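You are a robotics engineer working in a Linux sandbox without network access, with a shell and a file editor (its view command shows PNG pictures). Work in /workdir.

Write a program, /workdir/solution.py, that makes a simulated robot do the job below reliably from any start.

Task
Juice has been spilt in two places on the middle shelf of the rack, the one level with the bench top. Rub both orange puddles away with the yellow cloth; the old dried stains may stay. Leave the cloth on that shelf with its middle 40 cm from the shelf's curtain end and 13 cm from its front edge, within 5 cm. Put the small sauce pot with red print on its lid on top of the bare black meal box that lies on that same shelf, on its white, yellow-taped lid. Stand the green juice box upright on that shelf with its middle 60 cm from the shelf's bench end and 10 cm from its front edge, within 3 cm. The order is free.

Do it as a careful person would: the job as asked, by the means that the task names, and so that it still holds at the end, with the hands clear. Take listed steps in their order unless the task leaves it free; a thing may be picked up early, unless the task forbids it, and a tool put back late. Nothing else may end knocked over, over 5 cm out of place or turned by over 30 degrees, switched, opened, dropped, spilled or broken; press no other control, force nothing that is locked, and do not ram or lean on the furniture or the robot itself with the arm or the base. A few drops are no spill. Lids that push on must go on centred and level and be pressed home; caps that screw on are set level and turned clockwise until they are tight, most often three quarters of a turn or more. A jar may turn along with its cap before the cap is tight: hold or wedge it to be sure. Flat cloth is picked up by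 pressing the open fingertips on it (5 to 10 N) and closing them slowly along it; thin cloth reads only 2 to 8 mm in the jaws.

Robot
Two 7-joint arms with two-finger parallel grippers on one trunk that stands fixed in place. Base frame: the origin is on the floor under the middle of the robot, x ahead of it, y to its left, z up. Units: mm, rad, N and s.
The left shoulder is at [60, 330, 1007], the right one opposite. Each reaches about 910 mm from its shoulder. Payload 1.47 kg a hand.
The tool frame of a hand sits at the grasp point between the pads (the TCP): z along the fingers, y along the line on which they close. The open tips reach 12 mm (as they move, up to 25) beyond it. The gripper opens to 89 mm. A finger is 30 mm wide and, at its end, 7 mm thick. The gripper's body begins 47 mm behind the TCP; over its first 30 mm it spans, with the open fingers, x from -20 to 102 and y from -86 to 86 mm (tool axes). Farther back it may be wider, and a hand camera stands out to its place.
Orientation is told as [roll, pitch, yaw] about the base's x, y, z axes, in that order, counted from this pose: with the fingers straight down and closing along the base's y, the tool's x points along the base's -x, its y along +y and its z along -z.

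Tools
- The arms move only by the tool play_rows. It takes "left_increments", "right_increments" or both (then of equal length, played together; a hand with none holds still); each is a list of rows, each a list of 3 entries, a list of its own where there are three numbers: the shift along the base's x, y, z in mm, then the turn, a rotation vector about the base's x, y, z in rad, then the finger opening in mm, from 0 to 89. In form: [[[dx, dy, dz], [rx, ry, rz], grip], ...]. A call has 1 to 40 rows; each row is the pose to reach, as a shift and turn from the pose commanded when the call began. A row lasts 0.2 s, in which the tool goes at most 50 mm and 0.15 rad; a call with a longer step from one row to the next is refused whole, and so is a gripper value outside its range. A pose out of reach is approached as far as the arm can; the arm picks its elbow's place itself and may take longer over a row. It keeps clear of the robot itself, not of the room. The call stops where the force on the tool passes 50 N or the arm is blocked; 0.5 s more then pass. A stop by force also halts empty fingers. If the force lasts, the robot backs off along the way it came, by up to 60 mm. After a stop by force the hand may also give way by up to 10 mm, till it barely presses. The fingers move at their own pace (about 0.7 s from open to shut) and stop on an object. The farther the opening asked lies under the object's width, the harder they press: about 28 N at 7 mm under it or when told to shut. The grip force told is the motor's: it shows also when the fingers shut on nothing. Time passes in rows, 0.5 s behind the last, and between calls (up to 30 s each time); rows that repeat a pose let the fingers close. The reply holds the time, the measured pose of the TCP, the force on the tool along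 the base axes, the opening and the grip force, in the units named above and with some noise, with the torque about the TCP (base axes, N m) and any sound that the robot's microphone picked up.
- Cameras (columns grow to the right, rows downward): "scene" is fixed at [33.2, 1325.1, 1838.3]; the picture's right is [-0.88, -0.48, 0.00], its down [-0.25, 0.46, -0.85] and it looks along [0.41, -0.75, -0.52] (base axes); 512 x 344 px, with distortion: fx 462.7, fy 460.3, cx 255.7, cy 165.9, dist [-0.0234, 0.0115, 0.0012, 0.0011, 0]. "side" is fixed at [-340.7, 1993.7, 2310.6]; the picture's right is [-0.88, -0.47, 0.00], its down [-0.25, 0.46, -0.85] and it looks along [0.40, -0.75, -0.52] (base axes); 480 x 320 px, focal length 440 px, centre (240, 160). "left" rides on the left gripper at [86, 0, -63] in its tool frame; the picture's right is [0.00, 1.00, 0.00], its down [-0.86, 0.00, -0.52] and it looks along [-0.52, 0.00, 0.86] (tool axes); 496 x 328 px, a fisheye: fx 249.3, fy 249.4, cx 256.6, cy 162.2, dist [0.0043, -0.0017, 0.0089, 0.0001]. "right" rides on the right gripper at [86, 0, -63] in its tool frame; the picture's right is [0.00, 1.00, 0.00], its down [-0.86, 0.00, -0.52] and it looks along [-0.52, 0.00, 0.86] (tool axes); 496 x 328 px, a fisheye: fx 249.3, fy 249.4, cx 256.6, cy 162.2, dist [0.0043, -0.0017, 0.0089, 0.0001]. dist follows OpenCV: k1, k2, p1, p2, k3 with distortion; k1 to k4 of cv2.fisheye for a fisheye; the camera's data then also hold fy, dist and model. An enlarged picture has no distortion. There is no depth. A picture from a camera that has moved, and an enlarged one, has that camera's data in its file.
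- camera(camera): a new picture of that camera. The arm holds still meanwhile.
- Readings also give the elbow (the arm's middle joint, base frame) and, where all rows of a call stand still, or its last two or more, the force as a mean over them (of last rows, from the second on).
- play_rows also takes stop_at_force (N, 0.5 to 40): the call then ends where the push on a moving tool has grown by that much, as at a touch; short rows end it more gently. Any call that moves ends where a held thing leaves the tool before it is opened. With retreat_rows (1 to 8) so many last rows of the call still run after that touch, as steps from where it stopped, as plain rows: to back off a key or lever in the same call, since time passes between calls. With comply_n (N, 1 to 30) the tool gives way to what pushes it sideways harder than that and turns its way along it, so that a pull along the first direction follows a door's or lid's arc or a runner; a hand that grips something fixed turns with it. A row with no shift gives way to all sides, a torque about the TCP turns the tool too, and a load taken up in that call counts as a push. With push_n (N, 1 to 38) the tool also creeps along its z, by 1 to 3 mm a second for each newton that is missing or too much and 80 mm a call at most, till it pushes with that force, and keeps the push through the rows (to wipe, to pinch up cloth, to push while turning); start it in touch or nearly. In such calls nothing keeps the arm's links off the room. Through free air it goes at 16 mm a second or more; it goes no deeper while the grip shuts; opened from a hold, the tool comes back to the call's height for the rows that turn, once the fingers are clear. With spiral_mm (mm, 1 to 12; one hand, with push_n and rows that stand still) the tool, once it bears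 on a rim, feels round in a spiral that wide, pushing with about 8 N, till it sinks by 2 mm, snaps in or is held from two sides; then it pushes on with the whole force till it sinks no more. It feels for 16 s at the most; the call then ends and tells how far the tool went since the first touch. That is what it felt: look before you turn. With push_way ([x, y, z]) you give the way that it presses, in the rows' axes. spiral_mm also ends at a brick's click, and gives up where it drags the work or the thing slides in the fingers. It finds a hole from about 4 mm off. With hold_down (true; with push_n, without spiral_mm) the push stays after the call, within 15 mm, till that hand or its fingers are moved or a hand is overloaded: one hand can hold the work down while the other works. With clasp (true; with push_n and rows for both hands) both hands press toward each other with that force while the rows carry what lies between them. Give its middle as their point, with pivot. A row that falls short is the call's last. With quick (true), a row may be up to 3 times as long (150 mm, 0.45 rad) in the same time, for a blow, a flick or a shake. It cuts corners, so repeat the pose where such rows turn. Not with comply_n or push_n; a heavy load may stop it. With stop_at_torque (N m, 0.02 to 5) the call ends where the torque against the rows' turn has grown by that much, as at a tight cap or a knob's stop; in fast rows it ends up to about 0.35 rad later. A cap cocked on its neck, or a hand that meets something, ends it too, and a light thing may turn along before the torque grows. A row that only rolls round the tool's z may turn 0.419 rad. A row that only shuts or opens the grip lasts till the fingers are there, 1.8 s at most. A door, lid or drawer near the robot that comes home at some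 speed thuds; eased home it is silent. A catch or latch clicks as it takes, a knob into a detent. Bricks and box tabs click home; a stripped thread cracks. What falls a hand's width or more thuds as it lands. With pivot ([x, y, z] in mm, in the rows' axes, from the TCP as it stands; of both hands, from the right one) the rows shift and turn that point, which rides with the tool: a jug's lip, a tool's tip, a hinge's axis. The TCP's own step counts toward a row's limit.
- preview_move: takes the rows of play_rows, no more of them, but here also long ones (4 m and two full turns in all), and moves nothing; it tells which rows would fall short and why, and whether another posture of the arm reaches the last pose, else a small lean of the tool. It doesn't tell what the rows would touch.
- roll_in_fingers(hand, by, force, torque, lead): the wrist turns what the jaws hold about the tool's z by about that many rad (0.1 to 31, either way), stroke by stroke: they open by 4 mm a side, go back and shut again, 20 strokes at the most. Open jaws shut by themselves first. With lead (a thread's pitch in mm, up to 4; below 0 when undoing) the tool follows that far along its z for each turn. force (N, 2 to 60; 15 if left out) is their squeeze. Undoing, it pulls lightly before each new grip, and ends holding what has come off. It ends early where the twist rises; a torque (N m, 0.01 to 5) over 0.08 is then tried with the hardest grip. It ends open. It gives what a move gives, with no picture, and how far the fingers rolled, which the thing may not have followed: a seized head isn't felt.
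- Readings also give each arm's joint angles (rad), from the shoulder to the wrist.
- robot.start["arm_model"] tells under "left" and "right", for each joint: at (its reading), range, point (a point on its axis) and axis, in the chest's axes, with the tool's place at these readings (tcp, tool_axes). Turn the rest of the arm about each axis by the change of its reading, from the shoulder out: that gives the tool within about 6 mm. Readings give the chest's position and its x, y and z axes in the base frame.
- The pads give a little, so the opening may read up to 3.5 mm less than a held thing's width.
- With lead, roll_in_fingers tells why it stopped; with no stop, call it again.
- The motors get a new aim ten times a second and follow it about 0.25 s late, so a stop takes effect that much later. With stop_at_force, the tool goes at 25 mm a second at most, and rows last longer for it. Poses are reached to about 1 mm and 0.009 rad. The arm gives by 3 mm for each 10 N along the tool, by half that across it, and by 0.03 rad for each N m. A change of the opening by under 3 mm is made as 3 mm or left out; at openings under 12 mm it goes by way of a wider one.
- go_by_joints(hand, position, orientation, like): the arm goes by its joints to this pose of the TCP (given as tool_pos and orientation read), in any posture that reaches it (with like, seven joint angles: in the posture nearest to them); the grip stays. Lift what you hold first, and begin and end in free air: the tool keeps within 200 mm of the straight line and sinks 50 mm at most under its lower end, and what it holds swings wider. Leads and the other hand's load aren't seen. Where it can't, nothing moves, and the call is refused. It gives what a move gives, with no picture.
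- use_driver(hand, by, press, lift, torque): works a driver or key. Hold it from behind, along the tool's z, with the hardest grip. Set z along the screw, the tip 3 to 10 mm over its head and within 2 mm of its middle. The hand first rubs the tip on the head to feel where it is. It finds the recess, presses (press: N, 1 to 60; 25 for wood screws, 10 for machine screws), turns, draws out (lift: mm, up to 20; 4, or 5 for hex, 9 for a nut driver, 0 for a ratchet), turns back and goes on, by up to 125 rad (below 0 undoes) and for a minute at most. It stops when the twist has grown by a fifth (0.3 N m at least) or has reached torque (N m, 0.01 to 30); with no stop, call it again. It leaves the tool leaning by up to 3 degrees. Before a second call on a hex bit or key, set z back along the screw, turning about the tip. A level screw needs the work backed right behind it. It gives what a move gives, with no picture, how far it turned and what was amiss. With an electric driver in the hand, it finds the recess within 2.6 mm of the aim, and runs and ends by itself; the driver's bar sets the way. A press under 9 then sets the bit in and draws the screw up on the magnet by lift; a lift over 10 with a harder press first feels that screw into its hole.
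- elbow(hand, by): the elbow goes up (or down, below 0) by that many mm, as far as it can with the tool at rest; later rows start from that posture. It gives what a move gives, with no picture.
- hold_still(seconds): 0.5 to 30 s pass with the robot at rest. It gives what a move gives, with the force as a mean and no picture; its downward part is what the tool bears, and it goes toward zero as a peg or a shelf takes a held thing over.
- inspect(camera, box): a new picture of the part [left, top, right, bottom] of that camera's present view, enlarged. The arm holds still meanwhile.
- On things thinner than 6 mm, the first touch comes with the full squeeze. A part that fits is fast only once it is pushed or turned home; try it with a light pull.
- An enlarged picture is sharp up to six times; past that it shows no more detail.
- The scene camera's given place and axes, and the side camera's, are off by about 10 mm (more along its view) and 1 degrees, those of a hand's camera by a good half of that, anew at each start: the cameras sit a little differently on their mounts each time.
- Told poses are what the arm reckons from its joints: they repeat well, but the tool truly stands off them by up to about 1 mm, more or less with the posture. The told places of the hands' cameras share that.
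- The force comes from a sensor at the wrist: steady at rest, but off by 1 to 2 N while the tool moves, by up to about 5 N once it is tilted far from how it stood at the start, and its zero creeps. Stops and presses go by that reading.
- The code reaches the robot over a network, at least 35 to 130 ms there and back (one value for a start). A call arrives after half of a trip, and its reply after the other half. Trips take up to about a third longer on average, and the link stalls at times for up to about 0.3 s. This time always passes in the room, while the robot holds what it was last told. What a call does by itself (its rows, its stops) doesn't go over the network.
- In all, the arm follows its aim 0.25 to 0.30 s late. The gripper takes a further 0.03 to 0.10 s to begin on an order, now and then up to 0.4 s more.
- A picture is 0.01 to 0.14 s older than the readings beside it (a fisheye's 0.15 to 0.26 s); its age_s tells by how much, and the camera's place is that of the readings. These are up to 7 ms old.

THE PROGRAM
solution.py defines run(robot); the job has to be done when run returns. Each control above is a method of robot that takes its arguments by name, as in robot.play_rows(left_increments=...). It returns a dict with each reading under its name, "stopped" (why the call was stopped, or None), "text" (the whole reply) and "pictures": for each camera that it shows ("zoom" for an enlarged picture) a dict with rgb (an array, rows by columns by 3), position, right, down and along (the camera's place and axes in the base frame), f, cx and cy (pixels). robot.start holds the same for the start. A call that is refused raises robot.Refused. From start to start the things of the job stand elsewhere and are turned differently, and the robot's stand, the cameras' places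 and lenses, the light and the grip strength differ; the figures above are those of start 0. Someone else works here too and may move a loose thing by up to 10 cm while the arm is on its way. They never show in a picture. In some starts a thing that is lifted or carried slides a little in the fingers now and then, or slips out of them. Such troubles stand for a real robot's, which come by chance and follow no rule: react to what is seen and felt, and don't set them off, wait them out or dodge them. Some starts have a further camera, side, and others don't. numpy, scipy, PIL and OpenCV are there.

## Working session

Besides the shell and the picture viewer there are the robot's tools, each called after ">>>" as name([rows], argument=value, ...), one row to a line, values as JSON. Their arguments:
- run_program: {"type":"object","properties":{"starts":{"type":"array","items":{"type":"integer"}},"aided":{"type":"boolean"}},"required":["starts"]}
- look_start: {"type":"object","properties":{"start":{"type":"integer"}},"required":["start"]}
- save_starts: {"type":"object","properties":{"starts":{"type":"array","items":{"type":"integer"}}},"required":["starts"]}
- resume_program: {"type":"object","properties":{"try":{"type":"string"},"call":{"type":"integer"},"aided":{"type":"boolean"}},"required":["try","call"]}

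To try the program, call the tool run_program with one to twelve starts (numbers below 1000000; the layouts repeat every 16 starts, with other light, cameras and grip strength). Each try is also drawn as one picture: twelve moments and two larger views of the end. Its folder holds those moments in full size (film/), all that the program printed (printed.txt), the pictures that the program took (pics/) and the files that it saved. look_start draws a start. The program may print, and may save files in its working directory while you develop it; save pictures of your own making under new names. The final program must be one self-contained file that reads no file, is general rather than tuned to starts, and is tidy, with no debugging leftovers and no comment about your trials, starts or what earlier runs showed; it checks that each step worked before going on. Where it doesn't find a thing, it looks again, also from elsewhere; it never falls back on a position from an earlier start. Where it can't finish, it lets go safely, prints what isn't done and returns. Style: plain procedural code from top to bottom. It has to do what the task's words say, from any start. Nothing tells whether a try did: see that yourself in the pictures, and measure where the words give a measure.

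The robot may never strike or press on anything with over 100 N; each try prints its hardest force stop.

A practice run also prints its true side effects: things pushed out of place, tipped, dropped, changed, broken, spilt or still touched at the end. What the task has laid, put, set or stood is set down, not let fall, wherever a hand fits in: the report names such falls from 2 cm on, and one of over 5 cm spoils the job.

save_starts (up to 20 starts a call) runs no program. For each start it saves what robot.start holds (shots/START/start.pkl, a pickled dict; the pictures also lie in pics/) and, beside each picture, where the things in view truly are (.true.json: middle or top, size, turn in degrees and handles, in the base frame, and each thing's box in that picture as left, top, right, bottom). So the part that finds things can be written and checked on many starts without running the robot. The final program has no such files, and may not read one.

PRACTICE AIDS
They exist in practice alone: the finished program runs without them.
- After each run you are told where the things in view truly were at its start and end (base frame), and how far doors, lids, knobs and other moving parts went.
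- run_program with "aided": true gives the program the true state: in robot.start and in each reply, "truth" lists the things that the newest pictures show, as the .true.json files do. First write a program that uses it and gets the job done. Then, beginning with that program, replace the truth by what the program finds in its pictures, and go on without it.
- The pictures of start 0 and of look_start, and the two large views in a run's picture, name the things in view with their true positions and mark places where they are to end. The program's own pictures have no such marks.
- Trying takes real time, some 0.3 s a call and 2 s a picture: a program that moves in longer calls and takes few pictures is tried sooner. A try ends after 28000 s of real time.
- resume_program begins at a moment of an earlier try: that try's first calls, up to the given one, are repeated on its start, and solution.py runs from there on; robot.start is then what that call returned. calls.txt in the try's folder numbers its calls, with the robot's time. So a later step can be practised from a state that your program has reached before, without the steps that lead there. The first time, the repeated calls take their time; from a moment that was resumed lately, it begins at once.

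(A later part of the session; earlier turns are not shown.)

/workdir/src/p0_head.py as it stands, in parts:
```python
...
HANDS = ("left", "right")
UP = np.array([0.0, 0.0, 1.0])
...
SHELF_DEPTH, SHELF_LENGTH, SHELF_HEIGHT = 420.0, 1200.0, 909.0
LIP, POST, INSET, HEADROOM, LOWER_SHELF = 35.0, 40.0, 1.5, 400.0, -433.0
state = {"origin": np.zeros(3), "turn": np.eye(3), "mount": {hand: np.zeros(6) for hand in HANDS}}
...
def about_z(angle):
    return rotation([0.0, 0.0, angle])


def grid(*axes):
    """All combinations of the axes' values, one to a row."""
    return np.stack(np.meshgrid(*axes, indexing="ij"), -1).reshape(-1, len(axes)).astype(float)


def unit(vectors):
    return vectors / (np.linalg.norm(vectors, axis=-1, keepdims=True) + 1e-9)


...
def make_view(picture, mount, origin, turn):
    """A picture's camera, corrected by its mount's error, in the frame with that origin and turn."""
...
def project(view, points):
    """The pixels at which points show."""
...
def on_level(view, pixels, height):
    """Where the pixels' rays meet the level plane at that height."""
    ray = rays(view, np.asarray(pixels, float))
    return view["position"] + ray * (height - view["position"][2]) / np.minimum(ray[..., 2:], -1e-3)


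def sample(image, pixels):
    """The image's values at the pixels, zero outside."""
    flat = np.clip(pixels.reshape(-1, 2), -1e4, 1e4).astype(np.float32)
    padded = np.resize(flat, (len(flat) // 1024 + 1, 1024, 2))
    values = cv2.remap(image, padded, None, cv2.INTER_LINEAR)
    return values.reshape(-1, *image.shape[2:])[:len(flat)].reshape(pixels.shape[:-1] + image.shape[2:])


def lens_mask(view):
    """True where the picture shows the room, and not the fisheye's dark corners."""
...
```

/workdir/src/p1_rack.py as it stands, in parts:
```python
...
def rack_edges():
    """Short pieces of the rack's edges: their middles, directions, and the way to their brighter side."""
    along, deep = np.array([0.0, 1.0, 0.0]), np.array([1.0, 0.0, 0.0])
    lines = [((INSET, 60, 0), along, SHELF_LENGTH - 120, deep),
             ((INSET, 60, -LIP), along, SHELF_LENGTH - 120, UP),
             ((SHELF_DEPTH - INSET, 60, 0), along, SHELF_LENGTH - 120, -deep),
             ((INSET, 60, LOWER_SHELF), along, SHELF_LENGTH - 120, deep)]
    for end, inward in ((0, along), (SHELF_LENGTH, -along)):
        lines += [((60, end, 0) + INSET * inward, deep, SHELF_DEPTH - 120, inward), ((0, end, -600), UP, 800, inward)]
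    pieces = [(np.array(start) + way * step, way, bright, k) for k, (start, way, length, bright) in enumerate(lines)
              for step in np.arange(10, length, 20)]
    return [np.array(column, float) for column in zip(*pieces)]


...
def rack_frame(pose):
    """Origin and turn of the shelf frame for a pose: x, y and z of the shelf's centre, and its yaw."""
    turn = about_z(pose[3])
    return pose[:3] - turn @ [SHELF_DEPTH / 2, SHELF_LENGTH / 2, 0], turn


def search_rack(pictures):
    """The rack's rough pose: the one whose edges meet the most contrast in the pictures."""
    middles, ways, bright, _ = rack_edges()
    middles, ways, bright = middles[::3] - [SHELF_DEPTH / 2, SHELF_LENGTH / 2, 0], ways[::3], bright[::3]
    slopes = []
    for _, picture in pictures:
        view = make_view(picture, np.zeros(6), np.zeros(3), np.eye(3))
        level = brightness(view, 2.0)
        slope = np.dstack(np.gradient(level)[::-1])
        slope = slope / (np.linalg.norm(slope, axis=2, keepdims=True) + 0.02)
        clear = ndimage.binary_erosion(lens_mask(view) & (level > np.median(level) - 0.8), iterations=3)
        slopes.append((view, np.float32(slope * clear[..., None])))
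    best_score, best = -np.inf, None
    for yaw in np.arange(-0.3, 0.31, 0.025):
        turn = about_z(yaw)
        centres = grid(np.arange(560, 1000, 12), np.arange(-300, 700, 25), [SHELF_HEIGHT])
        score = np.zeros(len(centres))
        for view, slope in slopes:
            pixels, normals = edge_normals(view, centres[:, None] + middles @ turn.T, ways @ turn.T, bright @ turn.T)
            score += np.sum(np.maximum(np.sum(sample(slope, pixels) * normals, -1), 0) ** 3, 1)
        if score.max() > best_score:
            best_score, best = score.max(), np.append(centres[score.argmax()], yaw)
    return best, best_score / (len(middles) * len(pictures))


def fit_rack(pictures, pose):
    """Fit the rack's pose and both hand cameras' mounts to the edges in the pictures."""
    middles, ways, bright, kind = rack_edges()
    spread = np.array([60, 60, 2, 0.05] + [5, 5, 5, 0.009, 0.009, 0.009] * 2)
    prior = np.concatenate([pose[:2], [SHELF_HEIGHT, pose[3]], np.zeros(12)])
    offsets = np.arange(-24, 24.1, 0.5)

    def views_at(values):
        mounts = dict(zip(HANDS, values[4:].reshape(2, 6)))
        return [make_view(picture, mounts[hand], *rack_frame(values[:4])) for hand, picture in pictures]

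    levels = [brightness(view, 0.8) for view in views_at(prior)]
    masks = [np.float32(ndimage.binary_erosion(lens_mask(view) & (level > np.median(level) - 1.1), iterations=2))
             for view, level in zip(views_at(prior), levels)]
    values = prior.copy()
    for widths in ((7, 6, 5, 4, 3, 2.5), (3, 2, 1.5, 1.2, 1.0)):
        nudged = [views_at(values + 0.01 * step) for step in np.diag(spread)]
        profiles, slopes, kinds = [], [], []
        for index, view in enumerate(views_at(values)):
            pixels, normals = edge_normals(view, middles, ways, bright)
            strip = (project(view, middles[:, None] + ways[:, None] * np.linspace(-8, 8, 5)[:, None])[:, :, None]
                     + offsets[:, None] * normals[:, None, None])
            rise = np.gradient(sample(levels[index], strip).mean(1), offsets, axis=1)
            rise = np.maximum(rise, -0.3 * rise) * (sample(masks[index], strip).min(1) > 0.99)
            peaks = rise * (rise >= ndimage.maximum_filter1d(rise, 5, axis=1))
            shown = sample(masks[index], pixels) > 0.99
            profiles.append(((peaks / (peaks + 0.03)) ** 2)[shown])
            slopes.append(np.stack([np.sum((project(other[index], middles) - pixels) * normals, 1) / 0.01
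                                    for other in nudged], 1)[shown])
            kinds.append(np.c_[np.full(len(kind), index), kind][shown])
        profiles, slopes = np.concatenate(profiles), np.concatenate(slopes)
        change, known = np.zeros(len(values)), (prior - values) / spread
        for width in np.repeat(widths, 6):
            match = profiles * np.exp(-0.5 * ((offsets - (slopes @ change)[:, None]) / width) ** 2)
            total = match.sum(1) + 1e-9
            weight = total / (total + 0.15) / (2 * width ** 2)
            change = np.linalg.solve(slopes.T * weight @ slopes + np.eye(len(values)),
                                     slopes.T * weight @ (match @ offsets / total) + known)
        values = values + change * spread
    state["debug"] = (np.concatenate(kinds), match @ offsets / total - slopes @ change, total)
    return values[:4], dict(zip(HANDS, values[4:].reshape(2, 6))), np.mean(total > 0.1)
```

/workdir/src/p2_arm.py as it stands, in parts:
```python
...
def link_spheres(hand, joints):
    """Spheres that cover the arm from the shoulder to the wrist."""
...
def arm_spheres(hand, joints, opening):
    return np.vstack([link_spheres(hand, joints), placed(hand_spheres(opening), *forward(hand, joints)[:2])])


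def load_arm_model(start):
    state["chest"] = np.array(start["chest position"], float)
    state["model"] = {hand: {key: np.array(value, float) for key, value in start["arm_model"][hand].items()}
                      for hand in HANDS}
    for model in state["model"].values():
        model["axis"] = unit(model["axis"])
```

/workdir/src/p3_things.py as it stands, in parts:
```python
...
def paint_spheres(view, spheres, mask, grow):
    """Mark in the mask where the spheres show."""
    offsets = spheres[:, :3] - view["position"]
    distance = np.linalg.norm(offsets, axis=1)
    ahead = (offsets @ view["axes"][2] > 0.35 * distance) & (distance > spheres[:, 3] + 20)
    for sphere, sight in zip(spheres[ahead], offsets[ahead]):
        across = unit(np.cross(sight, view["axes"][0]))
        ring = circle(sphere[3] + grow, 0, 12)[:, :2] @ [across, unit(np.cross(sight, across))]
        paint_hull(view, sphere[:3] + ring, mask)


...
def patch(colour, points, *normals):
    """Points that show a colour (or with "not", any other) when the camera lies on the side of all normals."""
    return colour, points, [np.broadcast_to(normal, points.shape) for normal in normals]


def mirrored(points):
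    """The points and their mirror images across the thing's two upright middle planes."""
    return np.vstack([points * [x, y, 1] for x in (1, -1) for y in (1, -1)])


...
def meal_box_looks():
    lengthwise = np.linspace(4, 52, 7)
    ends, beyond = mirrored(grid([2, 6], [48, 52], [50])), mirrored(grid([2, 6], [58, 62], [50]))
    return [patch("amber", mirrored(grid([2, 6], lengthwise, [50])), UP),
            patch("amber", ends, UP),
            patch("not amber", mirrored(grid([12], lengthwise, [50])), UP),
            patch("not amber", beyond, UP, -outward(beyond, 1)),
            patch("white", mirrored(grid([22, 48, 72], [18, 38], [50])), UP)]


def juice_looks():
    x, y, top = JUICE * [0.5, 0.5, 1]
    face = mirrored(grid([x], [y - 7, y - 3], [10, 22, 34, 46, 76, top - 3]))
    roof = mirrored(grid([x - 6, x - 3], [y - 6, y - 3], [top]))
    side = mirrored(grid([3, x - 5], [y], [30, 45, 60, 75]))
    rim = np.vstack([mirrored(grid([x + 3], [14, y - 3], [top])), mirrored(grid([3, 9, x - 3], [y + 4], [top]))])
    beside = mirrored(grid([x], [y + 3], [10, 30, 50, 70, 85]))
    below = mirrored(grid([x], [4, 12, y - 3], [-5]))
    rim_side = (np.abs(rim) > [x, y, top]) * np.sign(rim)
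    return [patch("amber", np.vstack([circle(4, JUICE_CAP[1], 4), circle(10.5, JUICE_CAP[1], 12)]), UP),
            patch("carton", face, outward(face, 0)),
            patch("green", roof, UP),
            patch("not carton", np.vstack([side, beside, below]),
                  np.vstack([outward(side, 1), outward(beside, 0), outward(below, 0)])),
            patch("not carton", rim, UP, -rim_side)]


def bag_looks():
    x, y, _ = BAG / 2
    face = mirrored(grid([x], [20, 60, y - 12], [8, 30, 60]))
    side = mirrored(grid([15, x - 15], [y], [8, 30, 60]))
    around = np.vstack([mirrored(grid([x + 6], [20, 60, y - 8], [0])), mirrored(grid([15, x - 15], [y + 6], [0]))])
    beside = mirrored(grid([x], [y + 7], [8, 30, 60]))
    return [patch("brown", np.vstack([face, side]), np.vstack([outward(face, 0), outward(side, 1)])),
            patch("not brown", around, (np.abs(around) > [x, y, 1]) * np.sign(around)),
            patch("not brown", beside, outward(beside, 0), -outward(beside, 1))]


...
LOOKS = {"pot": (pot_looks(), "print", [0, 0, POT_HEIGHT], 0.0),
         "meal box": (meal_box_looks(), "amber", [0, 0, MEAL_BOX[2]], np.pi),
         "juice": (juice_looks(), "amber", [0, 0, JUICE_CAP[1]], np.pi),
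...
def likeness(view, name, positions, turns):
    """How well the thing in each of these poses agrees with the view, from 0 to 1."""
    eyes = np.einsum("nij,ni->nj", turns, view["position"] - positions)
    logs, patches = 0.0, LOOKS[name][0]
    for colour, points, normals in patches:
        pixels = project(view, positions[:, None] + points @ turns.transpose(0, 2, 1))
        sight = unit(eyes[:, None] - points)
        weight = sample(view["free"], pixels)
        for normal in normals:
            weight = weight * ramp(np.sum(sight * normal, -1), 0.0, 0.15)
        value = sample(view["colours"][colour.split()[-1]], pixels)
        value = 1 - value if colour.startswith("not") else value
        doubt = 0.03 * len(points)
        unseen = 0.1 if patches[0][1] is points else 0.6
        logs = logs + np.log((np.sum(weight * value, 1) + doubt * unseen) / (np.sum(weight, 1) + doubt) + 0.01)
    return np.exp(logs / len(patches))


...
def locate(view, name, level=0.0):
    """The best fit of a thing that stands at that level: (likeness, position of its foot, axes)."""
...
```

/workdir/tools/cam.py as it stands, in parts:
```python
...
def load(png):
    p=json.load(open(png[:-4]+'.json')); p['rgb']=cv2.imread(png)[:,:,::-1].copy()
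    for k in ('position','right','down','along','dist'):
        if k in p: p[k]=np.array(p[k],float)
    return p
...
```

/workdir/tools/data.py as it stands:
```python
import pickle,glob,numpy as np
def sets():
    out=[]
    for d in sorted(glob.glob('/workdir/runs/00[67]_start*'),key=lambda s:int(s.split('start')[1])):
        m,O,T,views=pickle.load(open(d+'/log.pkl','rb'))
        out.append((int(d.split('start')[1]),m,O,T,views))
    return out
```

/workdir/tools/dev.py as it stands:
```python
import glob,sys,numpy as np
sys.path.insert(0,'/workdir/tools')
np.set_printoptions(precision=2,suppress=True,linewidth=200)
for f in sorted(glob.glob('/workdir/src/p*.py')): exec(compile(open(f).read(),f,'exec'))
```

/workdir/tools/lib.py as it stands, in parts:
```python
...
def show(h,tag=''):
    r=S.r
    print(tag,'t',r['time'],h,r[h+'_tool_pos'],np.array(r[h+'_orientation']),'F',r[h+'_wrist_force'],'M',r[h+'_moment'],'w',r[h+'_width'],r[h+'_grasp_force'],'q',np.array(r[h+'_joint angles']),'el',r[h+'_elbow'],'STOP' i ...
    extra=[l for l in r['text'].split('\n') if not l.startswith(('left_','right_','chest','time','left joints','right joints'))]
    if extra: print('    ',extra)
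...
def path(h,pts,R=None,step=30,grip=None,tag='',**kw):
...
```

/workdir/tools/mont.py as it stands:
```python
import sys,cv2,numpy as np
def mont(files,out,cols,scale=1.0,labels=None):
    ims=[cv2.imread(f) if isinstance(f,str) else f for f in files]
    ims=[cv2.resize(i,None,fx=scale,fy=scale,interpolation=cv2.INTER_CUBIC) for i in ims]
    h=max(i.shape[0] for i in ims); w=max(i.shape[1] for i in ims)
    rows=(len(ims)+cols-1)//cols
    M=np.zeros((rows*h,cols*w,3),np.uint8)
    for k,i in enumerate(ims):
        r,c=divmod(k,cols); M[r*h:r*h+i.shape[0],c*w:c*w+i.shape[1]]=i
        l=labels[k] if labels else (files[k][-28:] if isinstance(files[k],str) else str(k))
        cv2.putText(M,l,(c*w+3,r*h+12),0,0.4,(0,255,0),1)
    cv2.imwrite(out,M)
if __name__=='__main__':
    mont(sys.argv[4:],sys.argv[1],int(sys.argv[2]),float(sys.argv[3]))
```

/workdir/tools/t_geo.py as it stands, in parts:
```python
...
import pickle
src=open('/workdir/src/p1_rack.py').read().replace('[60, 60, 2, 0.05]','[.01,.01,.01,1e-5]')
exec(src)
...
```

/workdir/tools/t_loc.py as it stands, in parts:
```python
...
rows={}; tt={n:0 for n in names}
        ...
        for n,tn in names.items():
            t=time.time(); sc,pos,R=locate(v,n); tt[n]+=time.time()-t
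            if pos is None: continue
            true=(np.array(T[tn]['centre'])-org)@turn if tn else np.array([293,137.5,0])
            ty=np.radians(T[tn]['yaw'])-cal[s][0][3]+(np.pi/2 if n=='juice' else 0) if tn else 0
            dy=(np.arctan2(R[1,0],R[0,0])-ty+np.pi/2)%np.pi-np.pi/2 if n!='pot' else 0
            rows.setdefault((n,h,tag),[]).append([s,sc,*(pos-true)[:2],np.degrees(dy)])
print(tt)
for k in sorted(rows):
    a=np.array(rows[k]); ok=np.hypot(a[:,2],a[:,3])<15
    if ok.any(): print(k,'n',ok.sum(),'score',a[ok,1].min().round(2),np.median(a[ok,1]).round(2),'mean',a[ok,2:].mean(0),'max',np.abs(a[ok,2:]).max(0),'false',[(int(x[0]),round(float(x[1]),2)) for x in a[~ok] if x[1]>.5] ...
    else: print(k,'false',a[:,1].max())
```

View /workdir/v/a.png

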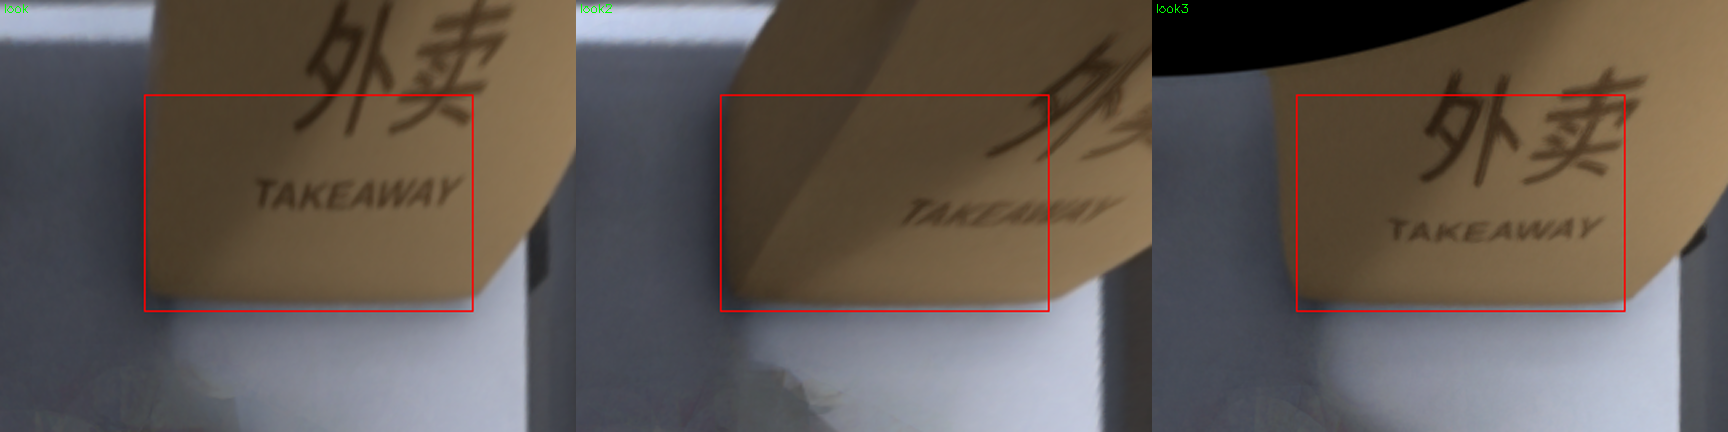

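```bash
cd /workdir
cat runs/003_start0/solution.py; cut -c1-260 runs/003_start0/printed.txt | head -30; python3 - <<'EOF'
import sys; sys.path.insert(0,'tools')
from data import sets
import numpy as np
np.set_printoptions(precision=2,suppress=True,linewidth=200)
s,m,O,T,V=sets()[0]
for k,v in m['right'].items(): print(k,np.array(v).tolist() if k in('range','at','tcp') else '')
p=np.array(m['right']['point']); print(p, np.linalg.norm(np.diff(np.vstack([p,m['right']['tcp']]),axis=0),axis=1))
print(m['left']['range']); print(list(T)); print(V[2][2].keys())
EOF
```

```text
import sys; sys.path.insert(0,'/workdir/tools')
from lib import *
def look():
    pic('left'); zoom('scene',np.array([690,400,930.]),60); pic('right')
def run(robot):
    init(robot)
    m=S.model
    R=toolR(0.9,1.2); P=np.array([470,60,1060.])
    joints('right',P,R,ik(m['right'],[0.6,0,0,1.5,0,1.5,0],P,R)[0])
    R=toolR(0,0.45); P=np.array([450,440,1080.])
    joints('left',P,R,ik(m['left'],[0,0,0,1.5,0,1.5,0],P,R)[0])
    move('left',[675,450,985],R)
    look()
    move('left',[675,450,900],stop_at_force=6,step=10)
    look()
    rows('left',[[[0,0,0],[0,0,0],89]]*5,push_n=8,push_way=[0,0,-1])
    rows('left',[[[0,0,0],[0,0,0],g] for g in np.linspace(85,0,20)]+[[[0,0,0],[0,0,0],0]]*3,push_n=8,push_way=[0,0,-1])
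    look()
    p=pose('left')[0]
    path('left',[[660,300,p[2]]],step=15,push_n=8,push_way=[0,0,-1])
    look()
    p=pose('left')[0]
    path('left',[[675,450,p[2]]],step=15,push_n=8,push_way=[0,0,-1])
    look()
    p=pose('left')[0]
    move('left',p+[0,0,60],step=10)
    look()
    move('left',p+[0,0,0],step=10)
    rows('left',[[[0,0,0],[0,0,0],89]])
    move('left',p+[-100,0,120],step=20)
    look()
joints t 3.4 right [470.2, 60.0, 1060.0] [ 0.01  1.2  -2.23] F [-0.9, -0.8, 1.0] M [-0.06, 0.04, 0.02] w 88.7 0.1 q [ 2.14 -0.32 -1.34  2.53  0.07 -0.5  -0.38] el [147.0, -369.9, 1288.9]  
joints t 6.6 left [450.2, 440.6, 1080.1] [-0.    0.45  3.14] F [0.1, -0.3, 0.3] M [0.05, 0.03, 0.02] w 88.7 0.0 q [-0.08 -0.6  -0.21  2.4   0.    0.89 -0.28] el [-63.0, 331.1, 1278.0]  
 t 9.1 left [674.7, 449.4, 984.2] [0.   0.45 3.14] F [0.4, -0.4, -0.1] M [0.07, 0.05, 0.01] w 88.7 0.0 q [ 0.    0.24 -0.23  1.86  0.25  0.62 -0.38] el [178.0, 341.9, 1279.9]  
 t 12.2 left [675.5, 450.1, 941.7] [-0.    0.45  3.14] F [0.6, -0.3, 2.9] M [0.12, 0.08, 0.03] w 88.7 0.2 q [-0.01  0.29 -0.21  1.92  0.29  0.52 -0.43] el [193.1, 343.1, 1273.0] STOP stopped in row 6 (left hand): the force on the tool changed by as much as was
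     ["stopped in row 6 (left hand): the force on the tool changed by as much as was asked; the commanded pose now lies on the row's line, as far along as the tool got"]
 t 14.1 left [675.4, 450.2, 939.0] [-0.    0.45  3.14] F [-0.6, -0.6, 6.5] M [0.19, 0.08, 0.04] w 89.2 0.0 q [-0.02  0.29 -0.2   1.93  0.3   0.5  -0.43] el [193.1, 343.1, 1273.0]  
 t 21.9 left [676.5, 451.2, 953.9] [-0.    0.46  3.14] F [1.0, 0.1, 8.6] M [0.06, 0.03, 0.09] w 19.6 25.5 q [-0.02  0.27 -0.21  1.91  0.29  0.53 -0.42] el [188.1, 342.9, 1274.9]  
 t 24.9 left [660.1, 301.1, 955.1] [-0.    0.46 -3.14] F [0.8, 2.5, 8.3] M [0.08, 0.04, 0.1] w 18.9 23.0 q [ 0.26  0.18 -0.21  2.04  0.02  0.47  0.05] el [161.9, 315.0, 1286.1]  
 t 27.7 left [674.9, 445.2, 955.6] [0.   0.46 3.14] F [0.1, -2.3, 7.7] M [-0.05, 0.1, 0.09] w 18.4 21.6 q [-0.02  0.26 -0.19  1.92  0.28  0.53 -0.41] el [186.0, 343.1, 1277.1]  
 t 29.8 left [673.0, 447.5, 1009.5] [ 0.    0.45 -3.14] F [0.3, -0.7, -0.4] M [0.08, 0.04, 0.07] w 18.0 21.1 q [-0.01  0.2  -0.21  1.83  0.22  0.68 -0.35] el [170.0, 343.0, 1283.0]  
 t 31.8 left [675.4, 445.2, 960.4] [ 0.    0.45 -3.14] F [-0.9, -0.8, 7.1] M [0.07, 0.12, 0.05] w 18.0 22.0 q [-0.02  0.26 -0.19  1.9   0.26  0.55 -0.39] el [184.9, 343.1, 1277.2]  
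 t 34.5 left [674.9, 444.9, 962.0] [ 0.    0.45 -3.14] F [0.4, -0.5, 0.1] M [0.08, 0.07, 0.03] w 88.4 0.2 q [-0.02  0.26 -0.19  1.9   0.26  0.56 -0.39] el [184.0, 343.0, 1277.0]  
 t 36.8 left [575.0, 445.2, 1068.7] [ 0.    0.45 -3.14] F [0.3, -0.5, -0.1] M [0.08, 0.04, 0.03] w 88.4 0.1 q [-0.03 -0.16 -0.22  2.08  0.11  0.78 -0.3 ] el [63.0, 341.1, 1304.0]  
at [0.82257, -0.08831, 0.07121, 1.43134, 0.00576, 1.79804, -2.24694]
range [[-3.05433, 3.05433], [-2.02458, 2.05949], [-3.05433, 3.05433], [-0.05236, 3.15905], [-3.05433, 3.05433], [-1.65806, 3.10669], [-3.05433, 3.05433]]
point 
axis 
slides 
tcp [320.3, -1.9, 202.5]
tool_axes 
[[  60.  -330.     0. ]
 [  60.  -330.     0. ]
 [  42.4 -348.9  291.9]
 [  75.2 -308.2  296.5]
 [ 272.6  -61.2  449.2]
 [ 272.6  -61.2  449.2]
 [ 320.2   -1.9  352.3]] [  0.   293.04  52.47 351.13   0.   123.17 149.8 ]
[[-3.05433, 3.05433], [-2.02458, 2.05949], [-3.05433, 3.05433], [-0.05236, 3.15905], [-3.05433, 3.05433], [-1.65806, 3.10669], [-3.05433, 3.05433]]
['cleaning cloth', 'middle rack shelf', 'chilli sauce pot', 'taped box of rice', 'juice box', 'order slip', 'bag of order two', 'bag of order one', 'bag of order three']
dict_keys(['stopped', 'text', 'time', 'left_tool_pos', 'left_orientation', 'left_wrist_force', 'left_moment', 'left_width', 'left_grasp_force', 'left_joint angles', 'left_elbow', 'right_tool_pos', 'right_orientation', 'right_wrist_force', 'right_moment', 'right_width', 'right_grasp_force', 'right_joint angles', 'right_elbow', 'chest position', 'chest axes', 'truth', 'pictures'])
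```

```bash
cd /workdir && git init -q 2>/dev/null; mv src/p3_things.py /tmp/old_things.py && cat > src/p3_solids.py <<'EOF'


# ---------------------------------------------------------------- what stands in the way

# For each thing: the size of the block that holds it, and the radius of that block's upright edges.
SHAPES = {"pot": ([54.0, 54.0, 32.0], 27.0), "meal box": ([171.0, 110.0, 50.0], 25.0),
          "juice": ([36.0, 46.0, 118.0], 3.0), "bag": ([139.0, 209.0, 312.0], 5.0)}


def block(low, high, caution):
    """A solid: middle, axes, half sizes, edge radius, and the distance over which it is to be feared."""
    low, high = np.array(low, float), np.array(high, float)
    return (low + high) / 2, np.eye(3), (high - low) / 2, 0.0, caution


POSTS = [block([x, y, -900], [x + POST, y + POST, 1000], 7.0)
         for x in (0, SHELF_DEPTH - POST) for y in (0, SHELF_LENGTH - POST)]
FURNITURE = {"shelf": block([0, 0, -LIP], [SHELF_DEPTH, SHELF_LENGTH, 0], 1.5),
             "upper shelf": block([0, 0, HEADROOM], [SHELF_DEPTH, SHELF_LENGTH, 900], 6.0),
             "slip": block([-10, SHELF_LENGTH - 130, HEADROOM - 70], [20, SHELF_LENGTH, 900], 6.0),
             "wall": block([SHELF_DEPTH + 10, -1000, -900], [1000, 2000, 900], 6.0),
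             "bench": block([-280, -1000, -900], [1000, -10, 15], 7.0),
             "bench things": block([-30, -1000, 0], [1000, -30, 300], 7.0),
             "curtain": block([-120, SHELF_LENGTH + 5, -900], [1000, 2000, 900], 7.0),
             **{f"post {k}": post for k, post in enumerate(POSTS)}}


def make_thing(name, position, axes, distance=np.inf):
    """A thing whose foot is at that position, as seen from that distance."""
    size, radius = SHAPES[name]
    return {"position": position, "axes": axes, "size": np.array(size), "radius": radius, "distance": distance}


def middle(thing):
    return thing["position"] + thing["axes"][:, 2] * thing["size"][2] / 2


def solid_of(thing):
    return middle(thing), thing["axes"], thing["size"] / 2, thing["radius"], thing.get("caution", 5.0)


def stacked(solids):
    return [np.array(column, float) for column in zip(*solids)]


def surroundings(hand, without=()):
    """All solids that this hand's arm has to keep clear of: furniture, things and the other arm."""
    other = HANDS[hand == "left"]
    arm = np.vstack([link_spheres(other, joint_angles(other))[1:], np.append(tool_pose(other)[0], 100)])
    return stacked([solid for name, solid in FURNITURE.items() if name not in without]
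                   + [solid_of(thing) for name, thing in state["things"].items() if name not in without]
                   + [(sphere[:3], np.eye(3), np.full(3, sphere[3]), sphere[3], 8.0) for sphere in arm])


def gaps(spheres, solids):
    """The distance from each sphere to each solid, below zero where they overlap."""
    middles, axes, halves, radii, _ = solids
    local = spheres[..., :3] @ np.hstack(axes) - np.einsum("mi,mij->mj", middles, axes).ravel()
    x, y, z = (np.abs(local[..., k::3]) - halves[:, k] for k in range(3))
    x, y = x + radii, y + radii
    side = np.hypot(np.maximum(x, 0), np.maximum(y, 0)) + np.minimum(np.maximum(x, y), 0) - radii
    return np.hypot(np.maximum(side, 0), np.maximum(z, 0)) + np.minimum(np.maximum(side, z), 0) - spheres[..., 3:]


def risk(spheres, solids):
    """Near 0 with room all round, 1 or more where the spheres touch a solid."""
    nearest = gaps(spheres, solids).reshape(-1, len(solids[0])).min(0)
    return np.exp(np.minimum(-nearest / solids[4], 10)).sum()


def in_sight(view, points, without):
    """How freely the camera sees each point past the robot, the posts and the other things, from 0 to 1."""
    weight = sample(view["free"], project(view, points))
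    for name, thing in state["things"].items():
        if name != without and name != "cloth":
            eye = (view["position"] - middle(thing)) @ thing["axes"]
            way = (points - view["position"]) @ thing["axes"] + 1e-6
            through, reach = -eye / way, np.abs(thing["size"] / 2 / way)
            enter, leave = (through - reach).max(-1), (through + reach).min(-1)
            weight = weight * ~((enter < leave) & (enter < 0.995) & (leave > 0))
    return weight
EOF
cat > src/p4_things.py <<'EOF'


# ---------------------------------------------------------------- finding the things

def ramp(values, low, high):
    return np.float32(np.clip((values - low) / (high - low), 0, 1))


def circle(radius, height, count=16):
    angles = np.arange(count) * 2 * np.pi / count
    return np.c_[radius * np.cos(angles), radius * np.sin(angles), np.full(count, float(height))]


def paint_spheres(view, spheres, mask):
    """Mark in the mask where the spheres show."""
    offsets = spheres[:, :3] - view["position"]
    distance = np.linalg.norm(offsets, axis=1)
    ahead = (offsets @ view["axes"][2] > 0.35 * distance) & (distance > spheres[:, 3] + 20)
    for sphere, sight in zip(spheres[ahead], offsets[ahead]):
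        across = unit(np.cross(sight, view["axes"][0]))
        ring = circle(sphere[3] + 4, 0, 12)[:, :2] @ [across, unit(np.cross(sight, across))]
        cv2.fillConvexPoly(mask, cv2.convexHull(np.int32(project(view, sphere[:3] + ring).round())), 1)


def add_colours(view, robot_spheres):
    """Add to a view how well each pixel fits each colour, and which pixels show more than the robot."""
    hidden = np.uint8(~lens_mask(view))
    posts = grid([POST / 2], [POST / 2, SHELF_LENGTH - POST / 2], np.arange(0, HEADROOM, 20), [0.6 * POST])
    paint_spheres(view, np.vstack([robot_spheres, posts]), hidden)
    view["free"] = np.float32(1 - hidden)
    logs = np.log(cv2.GaussianBlur(view["rgb"].astype(np.float32), (0, 0), 0.9) + 4)
    tones = np.dstack([logs[..., 0] - logs[..., 1], logs[..., 1] - logs[..., 2], logs.mean(2)])
    pixels = project(view, grid(np.arange(10, SHELF_DEPTH, 10), np.arange(10, SHELF_LENGTH, 10), [0]))
    shelf = sample(tones, pixels)[sample(view["free"], pixels) > 0.99]
    grey = shelf[(np.abs(shelf[:, 0]) < 0.25) & (np.abs(shelf[:, 1] + 0.08) < 0.25)]
    view["tones"] = tones - (np.median(grey, 0) if len(grey) > 30 else np.median(tones[hidden == 0], 0))
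    warm, yellow, light = view["tones"].transpose(2, 0, 1)
    slope = np.linalg.norm(np.gradient(cv2.GaussianBlur(tones, (0, 0), 0.8) * [1.5, 1.5, 1], axis=(0, 1)), axis=(0, 3))
    red = ramp(warm - 0.9 * np.maximum(yellow - 0.05, 0), 0.05, 0.2)
    green = ramp(-warm + 0.3 * np.minimum(yellow, 0.5), 0.15, 0.35) * ramp(yellow, -0.05, 0.1)
    cloth = ramp(yellow - 3.5 * np.abs(warm - 0.1), 0.9, 1.3)
    fabric = cv2.dilate(cv2.erode(ramp(yellow - 6 * warm, 0.5, 0.9) * cloth, np.ones((5, 5))), np.ones((13, 13)))
    amber = ramp(yellow, 0.45, 0.8) * ramp(warm - 0.085 * yellow, -0.04, 0.03) * (1 - fabric)
    view["colours"] = {
        "red": red, "green": green, "amber": amber, "cloth": cloth,
        "print": red * ramp(light, -0.95, -0.55),
        "carton": np.maximum(green, red),
        "white": ramp(np.hypot(warm, 0.8 * (yellow - 0.05)), 0.2, 0.09) * ramp(light, -0.65, -0.3),
        "brown": ramp(warm, 0.07, 0.14) * ramp(yellow, 0.17, 0.27) * ramp(yellow, 0.8, 0.6),
        "edge": cv2.dilate(ramp(slope, 0.012, 0.035), np.ones((3, 3)))}
    return view


def patch(colour, points, *normals):
    """Points that show a colour (or with "not", any other) when the camera lies on the side of all normals."""
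    return colour, points, [np.broadcast_to(normal, points.shape) for normal in normals]


def mirrored(points):
    """The points and their mirror images across the thing's two upright middle planes."""
    return np.vstack([points * [x, y, 1] for x in (1, -1) for y in (1, -1)])


def outward(points, axis):
    return np.sign(points) * np.eye(3)[axis]


def pot_looks():
    wall = np.vstack([circle(19.5, 5), circle(20.5, 11)])
    return [patch("print", np.vstack([circle(2, 32, 4), circle(5, 32, 8)]), UP),
            patch("white", np.vstack([circle(15, 32), circle(22, 32)]), UP),
            patch("not red", circle(13, 32), UP),
            patch("red", wall, unit(wall * [1, 1, 0]) - 0.55 * UP)]


def meal_box_looks():
    lengthwise = np.linspace(5, 51, 5)
    beyond = mirrored(grid([2, 6], [58, 62], [50]))
    rim = np.vstack([grid([20, 38, 56], [54], [48]), [[77, 46, 48]], grid([85], [8, 24], [48])])
    return [patch("amber", mirrored(grid([2, 6], lengthwise, [50])), UP),
            patch("amber", mirrored(grid([2, 6], [48, 52], [50])), UP),
            patch("not amber", np.vstack([mirrored(grid([12], lengthwise, [50])), beyond]), UP),
            patch("white", mirrored(grid([22, 48, 72], [18, 38], [50])), UP),
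            patch("edge", mirrored(rim), UP)]


def juice_looks():
    x, y, top = 17.0, 21.0, 105.0
    face = mirrored(grid([x], [y - 7, y - 3], [10, 22, 34, 46, 76, top - 3]))
    side = mirrored(grid([3, x - 5], [y], [30, 45, 60, 75]))
    beside = mirrored(grid([x], [y + 3], [10, 30, 50, 70, 85]))
    below = mirrored(grid([x], [4, 12, y - 3], [-5]))
    rim = mirrored(np.vstack([grid([x + 3], [14, y - 3], [top]), grid([3, 9, x - 3], [y + 4], [top])]))
    return [patch("amber", np.vstack([circle(4, 118, 4), circle(10.5, 118, 12)]), UP),
            patch("carton", face, outward(face, 0)),
            patch("green", mirrored(grid([x - 6, x - 3], [y - 6, y - 3], [top])), UP),
            patch("not carton", np.vstack([side, beside, below]),
                  np.vstack([outward(side, 1), outward(beside, 0), outward(below, 0)])),
            patch("not carton", rim, UP, -np.sign(rim) * (np.abs(rim) > [x, y, top]))]


def bag_looks():
    x, y = 67.0, 101.0
    face = mirrored(grid([x], [20, 60, y - 10], [8, 30, 60]))
    side = mirrored(grid([15, x - 15], [y], [8, 30, 60]))
    around = mirrored(np.vstack([grid([x + 6], [20, 60, y - 8], [0]), grid([15, x - 15], [y + 6], [0])]))
    beside = mirrored(grid([x], [y + 7], [8, 30, 60]))
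    return [patch("brown", np.vstack([face, side]), np.vstack([outward(face, 0), outward(side, 1)])),
            patch("not brown", around, np.sign(around) * (np.abs(around) > [x, y, 1])),
            patch("not brown", beside, outward(beside, 0), -outward(beside, 1))]


LOOKS = {"meal box": meal_box_looks(), "juice": juice_looks(), "pot": pot_looks(), "bag": bag_looks()}

# The poses to try for each thing: the colour that points to it, that colour's height, the spacing and the turns.
SEARCH = {"meal box": ("amber", 50, 7.0, np.arange(0, np.pi, np.pi / 16)),
          "juice": ("amber", 118, 6.0, np.arange(0, np.pi, np.pi / 8)),
          "pot": ("print", 32, 4.0, np.zeros(1)),
          "bag": ("brown", 20, 20.0, np.arange(0, np.pi, np.pi / 12))}


def likeness(view, name, positions, turns):
    """How well the thing in each of these poses agrees with the view, and how much of it is in sight."""
    patches = LOOKS[name]
    points = np.vstack([part[1] for part in patches])
    world = positions[:, None] + points @ turns.transpose(0, 2, 1)
    pixels, free = project(view, world), in_sight(view, world, name)
    sight = unit(np.einsum("nij,ni->nj", turns, view["position"] - positions)[:, None] - points)
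    logs, shown, first = 0.0, 0.0, 0
    for colour, part, normals in patches:
        span = slice(first, first + len(part))
        facing = np.prod([ramp(np.sum(sight[:, span] * normal, -1), 0.0, 0.15) for normal in normals], 0)
        weight, doubt = facing * free[:, span], 0.03 * len(part)
        value = sample(view["colours"][colour.split()[-1]], pixels[:, span])
        value = 1 - value if colour.startswith("not") else value
        unseen = 0.6 if first else 0.1
        logs = logs + np.log((np.sum(weight * value, 1) + doubt * unseen) / (np.sum(weight, 1) + doubt) + 0.01)
        shown = shown + (np.sum(weight, 1) + doubt) / (np.sum(facing, 1) + doubt)
        first += len(part)
    return np.exp(logs / len(patches)), shown / len(patches)


def refine(view, name, positions, turns):
    """From these poses on, the one that fits best: (likeness, part in sight, position of the foot, axes)."""
    _, _, spacing, yaws = SEARCH[name]
    nudges = grid([-spacing, 0, spacing], [-spacing, 0, spacing], [0], [-0.2, 0, 0.2] if len(yaws) > 1 else [0])
    for scale, keep in ((0.7, 8), (0.5, 6), (0.35, 4), (0.25, 2), (0.15, 2), (0.1, 1), (0.0, 1)):
        scores, shown = likeness(view, name, positions, turns)
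        best = np.argsort(-scores * shown ** 0.15)[:keep]
        fit = scores[best[0]], shown[best[0]], positions[best[0]], turns[best[0]]
        spins = Rotation.from_rotvec(np.outer(scale * nudges[:, 3], UP)).as_matrix()
        positions = (positions[best, None] + scale * nudges[:, :3]).reshape(-1, 3)
        turns = (spins @ turns[best, None]).reshape(-1, 3, 3)
    return fit


def search(view, name, level=0.0):
    """The best fit in the whole view of the thing standing at that level."""
    colour, height, spacing, yaws = SEARCH[name]
    lines, columns = np.nonzero(view["colours"][colour] * view["free"] > 0.5)
    spots = on_level(view, np.c_[columns, lines], level + height)[:, :2]
    spots = spots[np.all((spots > -10) & (spots < [SHELF_DEPTH, SHELF_LENGTH]), 1)]
    spots, counts = np.unique((spots / spacing).round(), axis=0, return_counts=True)
    if not len(spots):
        return 0.0, 0.0, None, None
    spots = spacing * spots[np.argsort(-counts)[:400]]
    positions = np.repeat(np.c_[spots, np.full(len(spots), level)], len(yaws), 0)
    return refine(view, name, positions, np.tile([about_z(yaw) for yaw in yaws], (len(spots), 1, 1)))
EOF
sed -i 's/^state = .*/state = {"origin": np.zeros(3), "turn": np.eye(3), "mount": {hand: np.zeros(6) for hand in HANDS}, "things": {}}/' src/p0_head.py
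python3 - <<'EOF'
s=open('/workdir/src/p1_rack.py').read()
s=s.replace('''    state["debug"] = (np.concatenate(kinds), match @ offsets / total - slopes @ change, total)\n''','')
s=s.replace('''            kinds.append(np.c_[np.full(len(kind), index), kind][shown])\n''','').replace('profiles, slopes, kinds = [], [], []','profiles, slopes = [], []')
s=s.replace('middles, ways, bright, kind = rack_edges()','middles, ways, bright = rack_edges()').replace('middles, ways, bright, _ = rack_edges()','middles, ways, bright = rack_edges()')
s=s.replace('way, bright, k) for k, (start, way, length, bright) in enumerate(lines)','way, bright) for start, way, length, bright in lines')
open('/workdir/src/p1_rack.py','w').write(s)
s=open('/workdir/tools/t_loc.py').read()
s=s.replace("t=time.time(); sc,pos,R=locate(v,n)","t=time.time(); sc,seen,pos,R=search(v,n)").replace("np.degrees(dy)])","np.degrees(dy),seen])").replace("np.array([293,137.5,0])","np.array([298,136,0])")
s=s[:s.index("print(tt)")]+'''print(tt)
for n in names:
  print('==',n)
  for k in sorted(rows):
    if k[0]!=n: continue
    a=np.array(rows[k]); ok=np.hypot(a[:,2],a[:,3])<12
    g=ok&(a[:,5]>.8)
    print(k[1:],'n',g.sum(),*(['score',a[g,1].min().round(2),np.median(a[g,1]).round(2),'max',np.abs(a[g,2:5]).max(0).round(0)] if g.any() else []),'part',[(round(float(x[1]),2),round(float(x[5]),1)) for x in a[ok&~g][:4]],'FALSE',[(int(x[0]),round(float(x[1]),2),round(float(x[5]),2)) for x in sorted(a[~ok],key=lambda x:-x[1])[:4] if x[1]>.55])
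'''
open('/workdir/tools/t_loc.py','w').write(s)
EOF
cd tools && python3 t_loc.py
```

```text
{'pot': 1.7383346557617188, 'meal box': 36.72156500816345, 'juice': 18.843766450881958, 'bag': 14.155340671539307}
== pot
('left', 'cloth') n 1 score 0.91 0.91 max [4. 1. 0.] part [(0.96, 0.7)] FALSE [(29, 0.56, 1.0)]
('left', 'look') n 3 score 0.77 0.79 max [1. 2. 0.] part [] FALSE []
('left', 'look2') n 7 score 0.67 0.87 max [3. 6. 0.] part [] FALSE []
('right', 'juice') n 11 score 0.82 0.94 max [6. 4. 0.] part [(0.77, 0.5)] FALSE []
('right', 'look') n 16 score 0.59 0.91 max [5. 3. 0.] part [] FALSE []
('right', 'look2') n 16 score 0.81 0.93 max [3. 4. 0.] part [] FALSE []
('right', 'look3') n 14 score 0.83 0.87 max [4. 6. 0.] part [(0.78, 0.5)] FALSE []
== meal box
('left', 'cloth') n 0 part [] FALSE []
('left', 'look') n 0 part [(0.85, 0.5)] FALSE [(24, 0.85, 0.56)]
('left', 'look2') n 8 score 0.77 0.88 max [3. 9. 2.] part [] FALSE [(29, 0.84, 0.55), (27, 0.78, 0.53), (26, 0.78, 0.58), (30, 0.78, 0.61)]
('right', 'juice') n 5 score 0.86 0.95 max [2. 9. 1.] part [(0.94, 0.5), (0.91, 0.5), (0.98, 0.5), (0.99, 0.6)] FALSE [(29, 0.92, 0.6), (21, 0.72, 0.86), (30, 0.71, 0.88), (23, 0.7, 0.89)]
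('right', 'look') n 16 score 0.86 0.98 max [3. 3. 1.] part [] FALSE []
('right', 'look2') n 15 score 0.84 0.96 max [2. 4. 1.] part [(0.97, 0.8)] FALSE []
('right', 'look3') n 16 score 0.84 0.97 max [3. 4. 1.] part [] FALSE []
== juice
('left', 'cloth') n 0 part [] FALSE []
('left', 'look') n 2 score 0.82 0.82 max [1. 3. 3.] part [] FALSE []
('left', 'look2') n 16 score 0.86 0.88 max [3. 7. 5.] part [] FALSE []
('right', 'juice') n 16 score 0.89 0.91 max [6. 5. 4.] part [] FALSE []
('right', 'look') n 16 score 0.85 0.87 max [4. 3. 4.] part [] FALSE []
('right', 'look2') n 16 score 0.88 0.9 max [3. 2. 6.] part [] FALSE []
('right', 'look3') n 16 score 0.83 0.86 max [6. 7. 2.] part [] FALSE []
== bag
('left', 'cloth') n 0 part [] FALSE [(20, 0.74, 0.74), (24, 0.74, 0.71), (16, 0.73, 0.79), (17, 0.73, 0.75)]
('left', 'look') n 0 part [] FALSE [(20, 0.83, 0.7), (25, 0.71, 1.0), (24, 0.7, 1.0), (27, 0.69, 1.0)]
('left', 'look2') n 1 score 0.87 0.87 max [ 6.  5. 54.] part [(0.94, 0.8), (0.95, 0.8), (0.93, 0.7)] FALSE [(26, 0.95, 0.75), (22, 0.87, 0.75), (28, 0.87, 0.75), (16, 0.87, 0.76)]
('right', 'juice') n 0 part [] FALSE [(16, 0.89, 0.97), (19, 0.89, 0.97), (24, 0.89, 0.97), (25, 0.89, 0.97)]
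('right', 'look') n 16 score 0.94 0.96 max [6. 5. 4.] part [] FALSE []
('right', 'look2') n 16 score 0.91 0.93 max [3. 5. 5.] part [] FALSE []
('right', 'look3') n 16 score 0.96 0.96 max [2. 7. 2.] part [] FALSE []
```

```bash
cd /workdir && cat > tools/t_fing.py <<'EOF'
from dev import *
from data import sets
from mont import mont
import pickle
cal=pickle.load(open('/workdir/v/cal.pkl','rb')); D=sets()
acc={'raw':[],'cal':[]}
for s,m,O,T,V in D:
    state['origin'],state['turn']=org,turn=rack_frame(cal[s][0]); load_arm_model({'arm_model':m,'chest position':[0,0,1007]})
    out=[]
    for i,(tag,h,r,p) in enumerate(V[2:]):
        if tag!='look': continue
        R=Rotation.from_euler('xyz',r[h+'_orientation']).as_matrix()@FINGERS_DOWN; P=np.array(r[h+'_tool_pos'])
        for k,mo in (('raw',np.zeros(6)),('cal',cal[s][1][h])):
            v=make_view(p,mo,P,R)
            Y,Z=np.meshgrid(np.arange(-80,80,.25),np.arange(30,-40,-.25))
            im=sample(v['rgb'].astype(np.float32),project(v,np.dstack([0*Y+15,Y,Z]))); acc[k].append(im/im.mean()*90)
            g=np.log(im.mean(2)+5); g=cv2.GaussianBlur(g,(0,0),2)
            if k=='cal':
                gy=np.gradient(g,axis=0); gx=np.gradient(g,axis=1)
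                # outer edges at z=0..5, tips
                row=gx[100:120].mean(0); l=Y[0,40:140][row[40:140].argmin()]; rr=Y[0,500:600][row[500:600].argmax()]
                tl=Z[:120,0][gy[:120,120:136].mean(1).argmin()]; tr=Z[:120,0][gy[:120,504:520].mean(1).argmin()]
                out.append((h[0],l,rr,(l+rr)/2,tl,tr))
    tag,h,r,p=V[-1]; sph=np.vstack([arm_spheres(k,np.array(r[k+'_joint angles']),r[k+'_width']) for k in HANDS])
    v=add_colours(make_view(p,cal[s][1][h],org,turn),sph); f=search(v,'juice')
    print(s,[(o[0],*map(float,o[1:])) for o in out],'juice err',(f[2]-(np.array(T['juice box']['centre'])-org)@turn)[:2],'rack',(org-O).round(0))
mont([np.uint8(np.clip(np.mean(l,0),0,255))[...,::-1].copy() for l in acc.values()],'/workdir/v/a.png',2,1,list(acc))
EOF
cd tools && python3 t_fing.py
```

```text
16 [('l', -52.0, 52.25, 0.125, 11.0, 10.25), ('r', -50.5, 54.5, 2.0, 11.0, 10.25)] juice err [2.12 0.55] rack [-1. -1. -1.]
17 [('l', -51.75, 51.75, 0.0, 9.0, 9.5), ('r', -50.75, 53.0, 1.125, 10.5, 11.0)] juice err [ 2.24 -0.65] rack [ 3. -1. -1.]
18 [('l', -50.25, 53.75, 1.75, 15.0, 9.5), ('r', -51.25, 54.75, 1.75, 11.0, 9.5)] juice err [ 1.68 -0.76] rack [ 0. -2. -1.]
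19 [('l', -49.0, 56.25, 3.625, 13.0, 7.0), ('r', -51.25, 56.0, 2.375, 9.5, 7.75)] juice err [ 0.28 -1.72] rack [-0. -2.  1.]
20 [('l', -52.25, 52.5, 0.125, 10.75, 10.25), ('r', -51.5, 53.75, 1.125, 11.25, 10.75)] juice err [ 1.75 -0.15] rack [-1.  1. -1.]
21 [('l', -48.75, 55.75, 3.5, 18.75, 23.0), ('r', -49.5, 54.5, 2.5, 10.75, 9.5)] juice err [ 1.08 -2.96] rack [ 0.  0. -1.]
22 [('l', -51.25, 55.5, 2.125, 18.25, 17.25), ('r', -50.75, 54.75, 2.0, 12.5, 11.0)] juice err [3.86 0.44] rack [ 1. -1. -1.]
23 [('l', -48.5, 56.0, 3.75, 19.25, 22.0), ('r', -51.75, 55.0, 1.625, 12.0, 10.0)] juice err [ 2.23 -1.21] rack [-0. -2.  0.]
24 [('l', -50.75, 52.75, 1.0, 9.5, 9.25), ('r', -50.5, 55.5, 2.5, 11.5, 9.5)] juice err [ 2.37 -4.61] rack [-0. -1. -1.]
25 [('l', -48.25, 52.25, 2.0, 15.25, 8.0), ('r', -50.0, 54.25, 2.125, 10.5, 8.75)] juice err [ 1.47 -1.64] rack [ 1. -1. -1.]
26 [('l', -45.5, 54.0, 4.25, 14.75, 27.5), ('r', -50.25, 52.25, 1.0, 11.0, 10.75)] juice err [0.95 1.  ] rack [ 1.  1. -1.]
27 [('l', -47.5, 54.25, 3.375, 10.5, 28.75), ('r', -51.75, 54.75, 1.5, 10.5, 9.5)] juice err [ 2.92 -2.48] rack [ 2. -1.  1.]
28 [('l', -51.25, 53.5, 1.125, 10.0, 9.25), ('r', -50.25, 57.5, 3.625, 12.5, 10.5)] juice err [ 2.74 -2.94] rack [ 1. -3. -0.]
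29 [('l', -45.75, 53.5, 3.875, 27.5, 12.0), ('r', -50.75, 55.5, 2.375, 10.25, 8.75)] juice err [-0.75 -0.09] rack [ 1. -1.  1.]
30 [('l', -52.75, 53.0, 0.125, 9.25, 8.75), ('r', -50.0, 55.0, 2.5, 10.25, 9.0)] juice err [ 6.29 -5.1 ] rack [-0.  0.  1.]
31 [('l', -49.5, 53.5, 2.0, 19.25, 7.25), ('r', -52.75, 55.25, 1.25, 10.0, 8.75)] juice err [ 0.81 -0.35] rack [ 1. -2.  1.]
```

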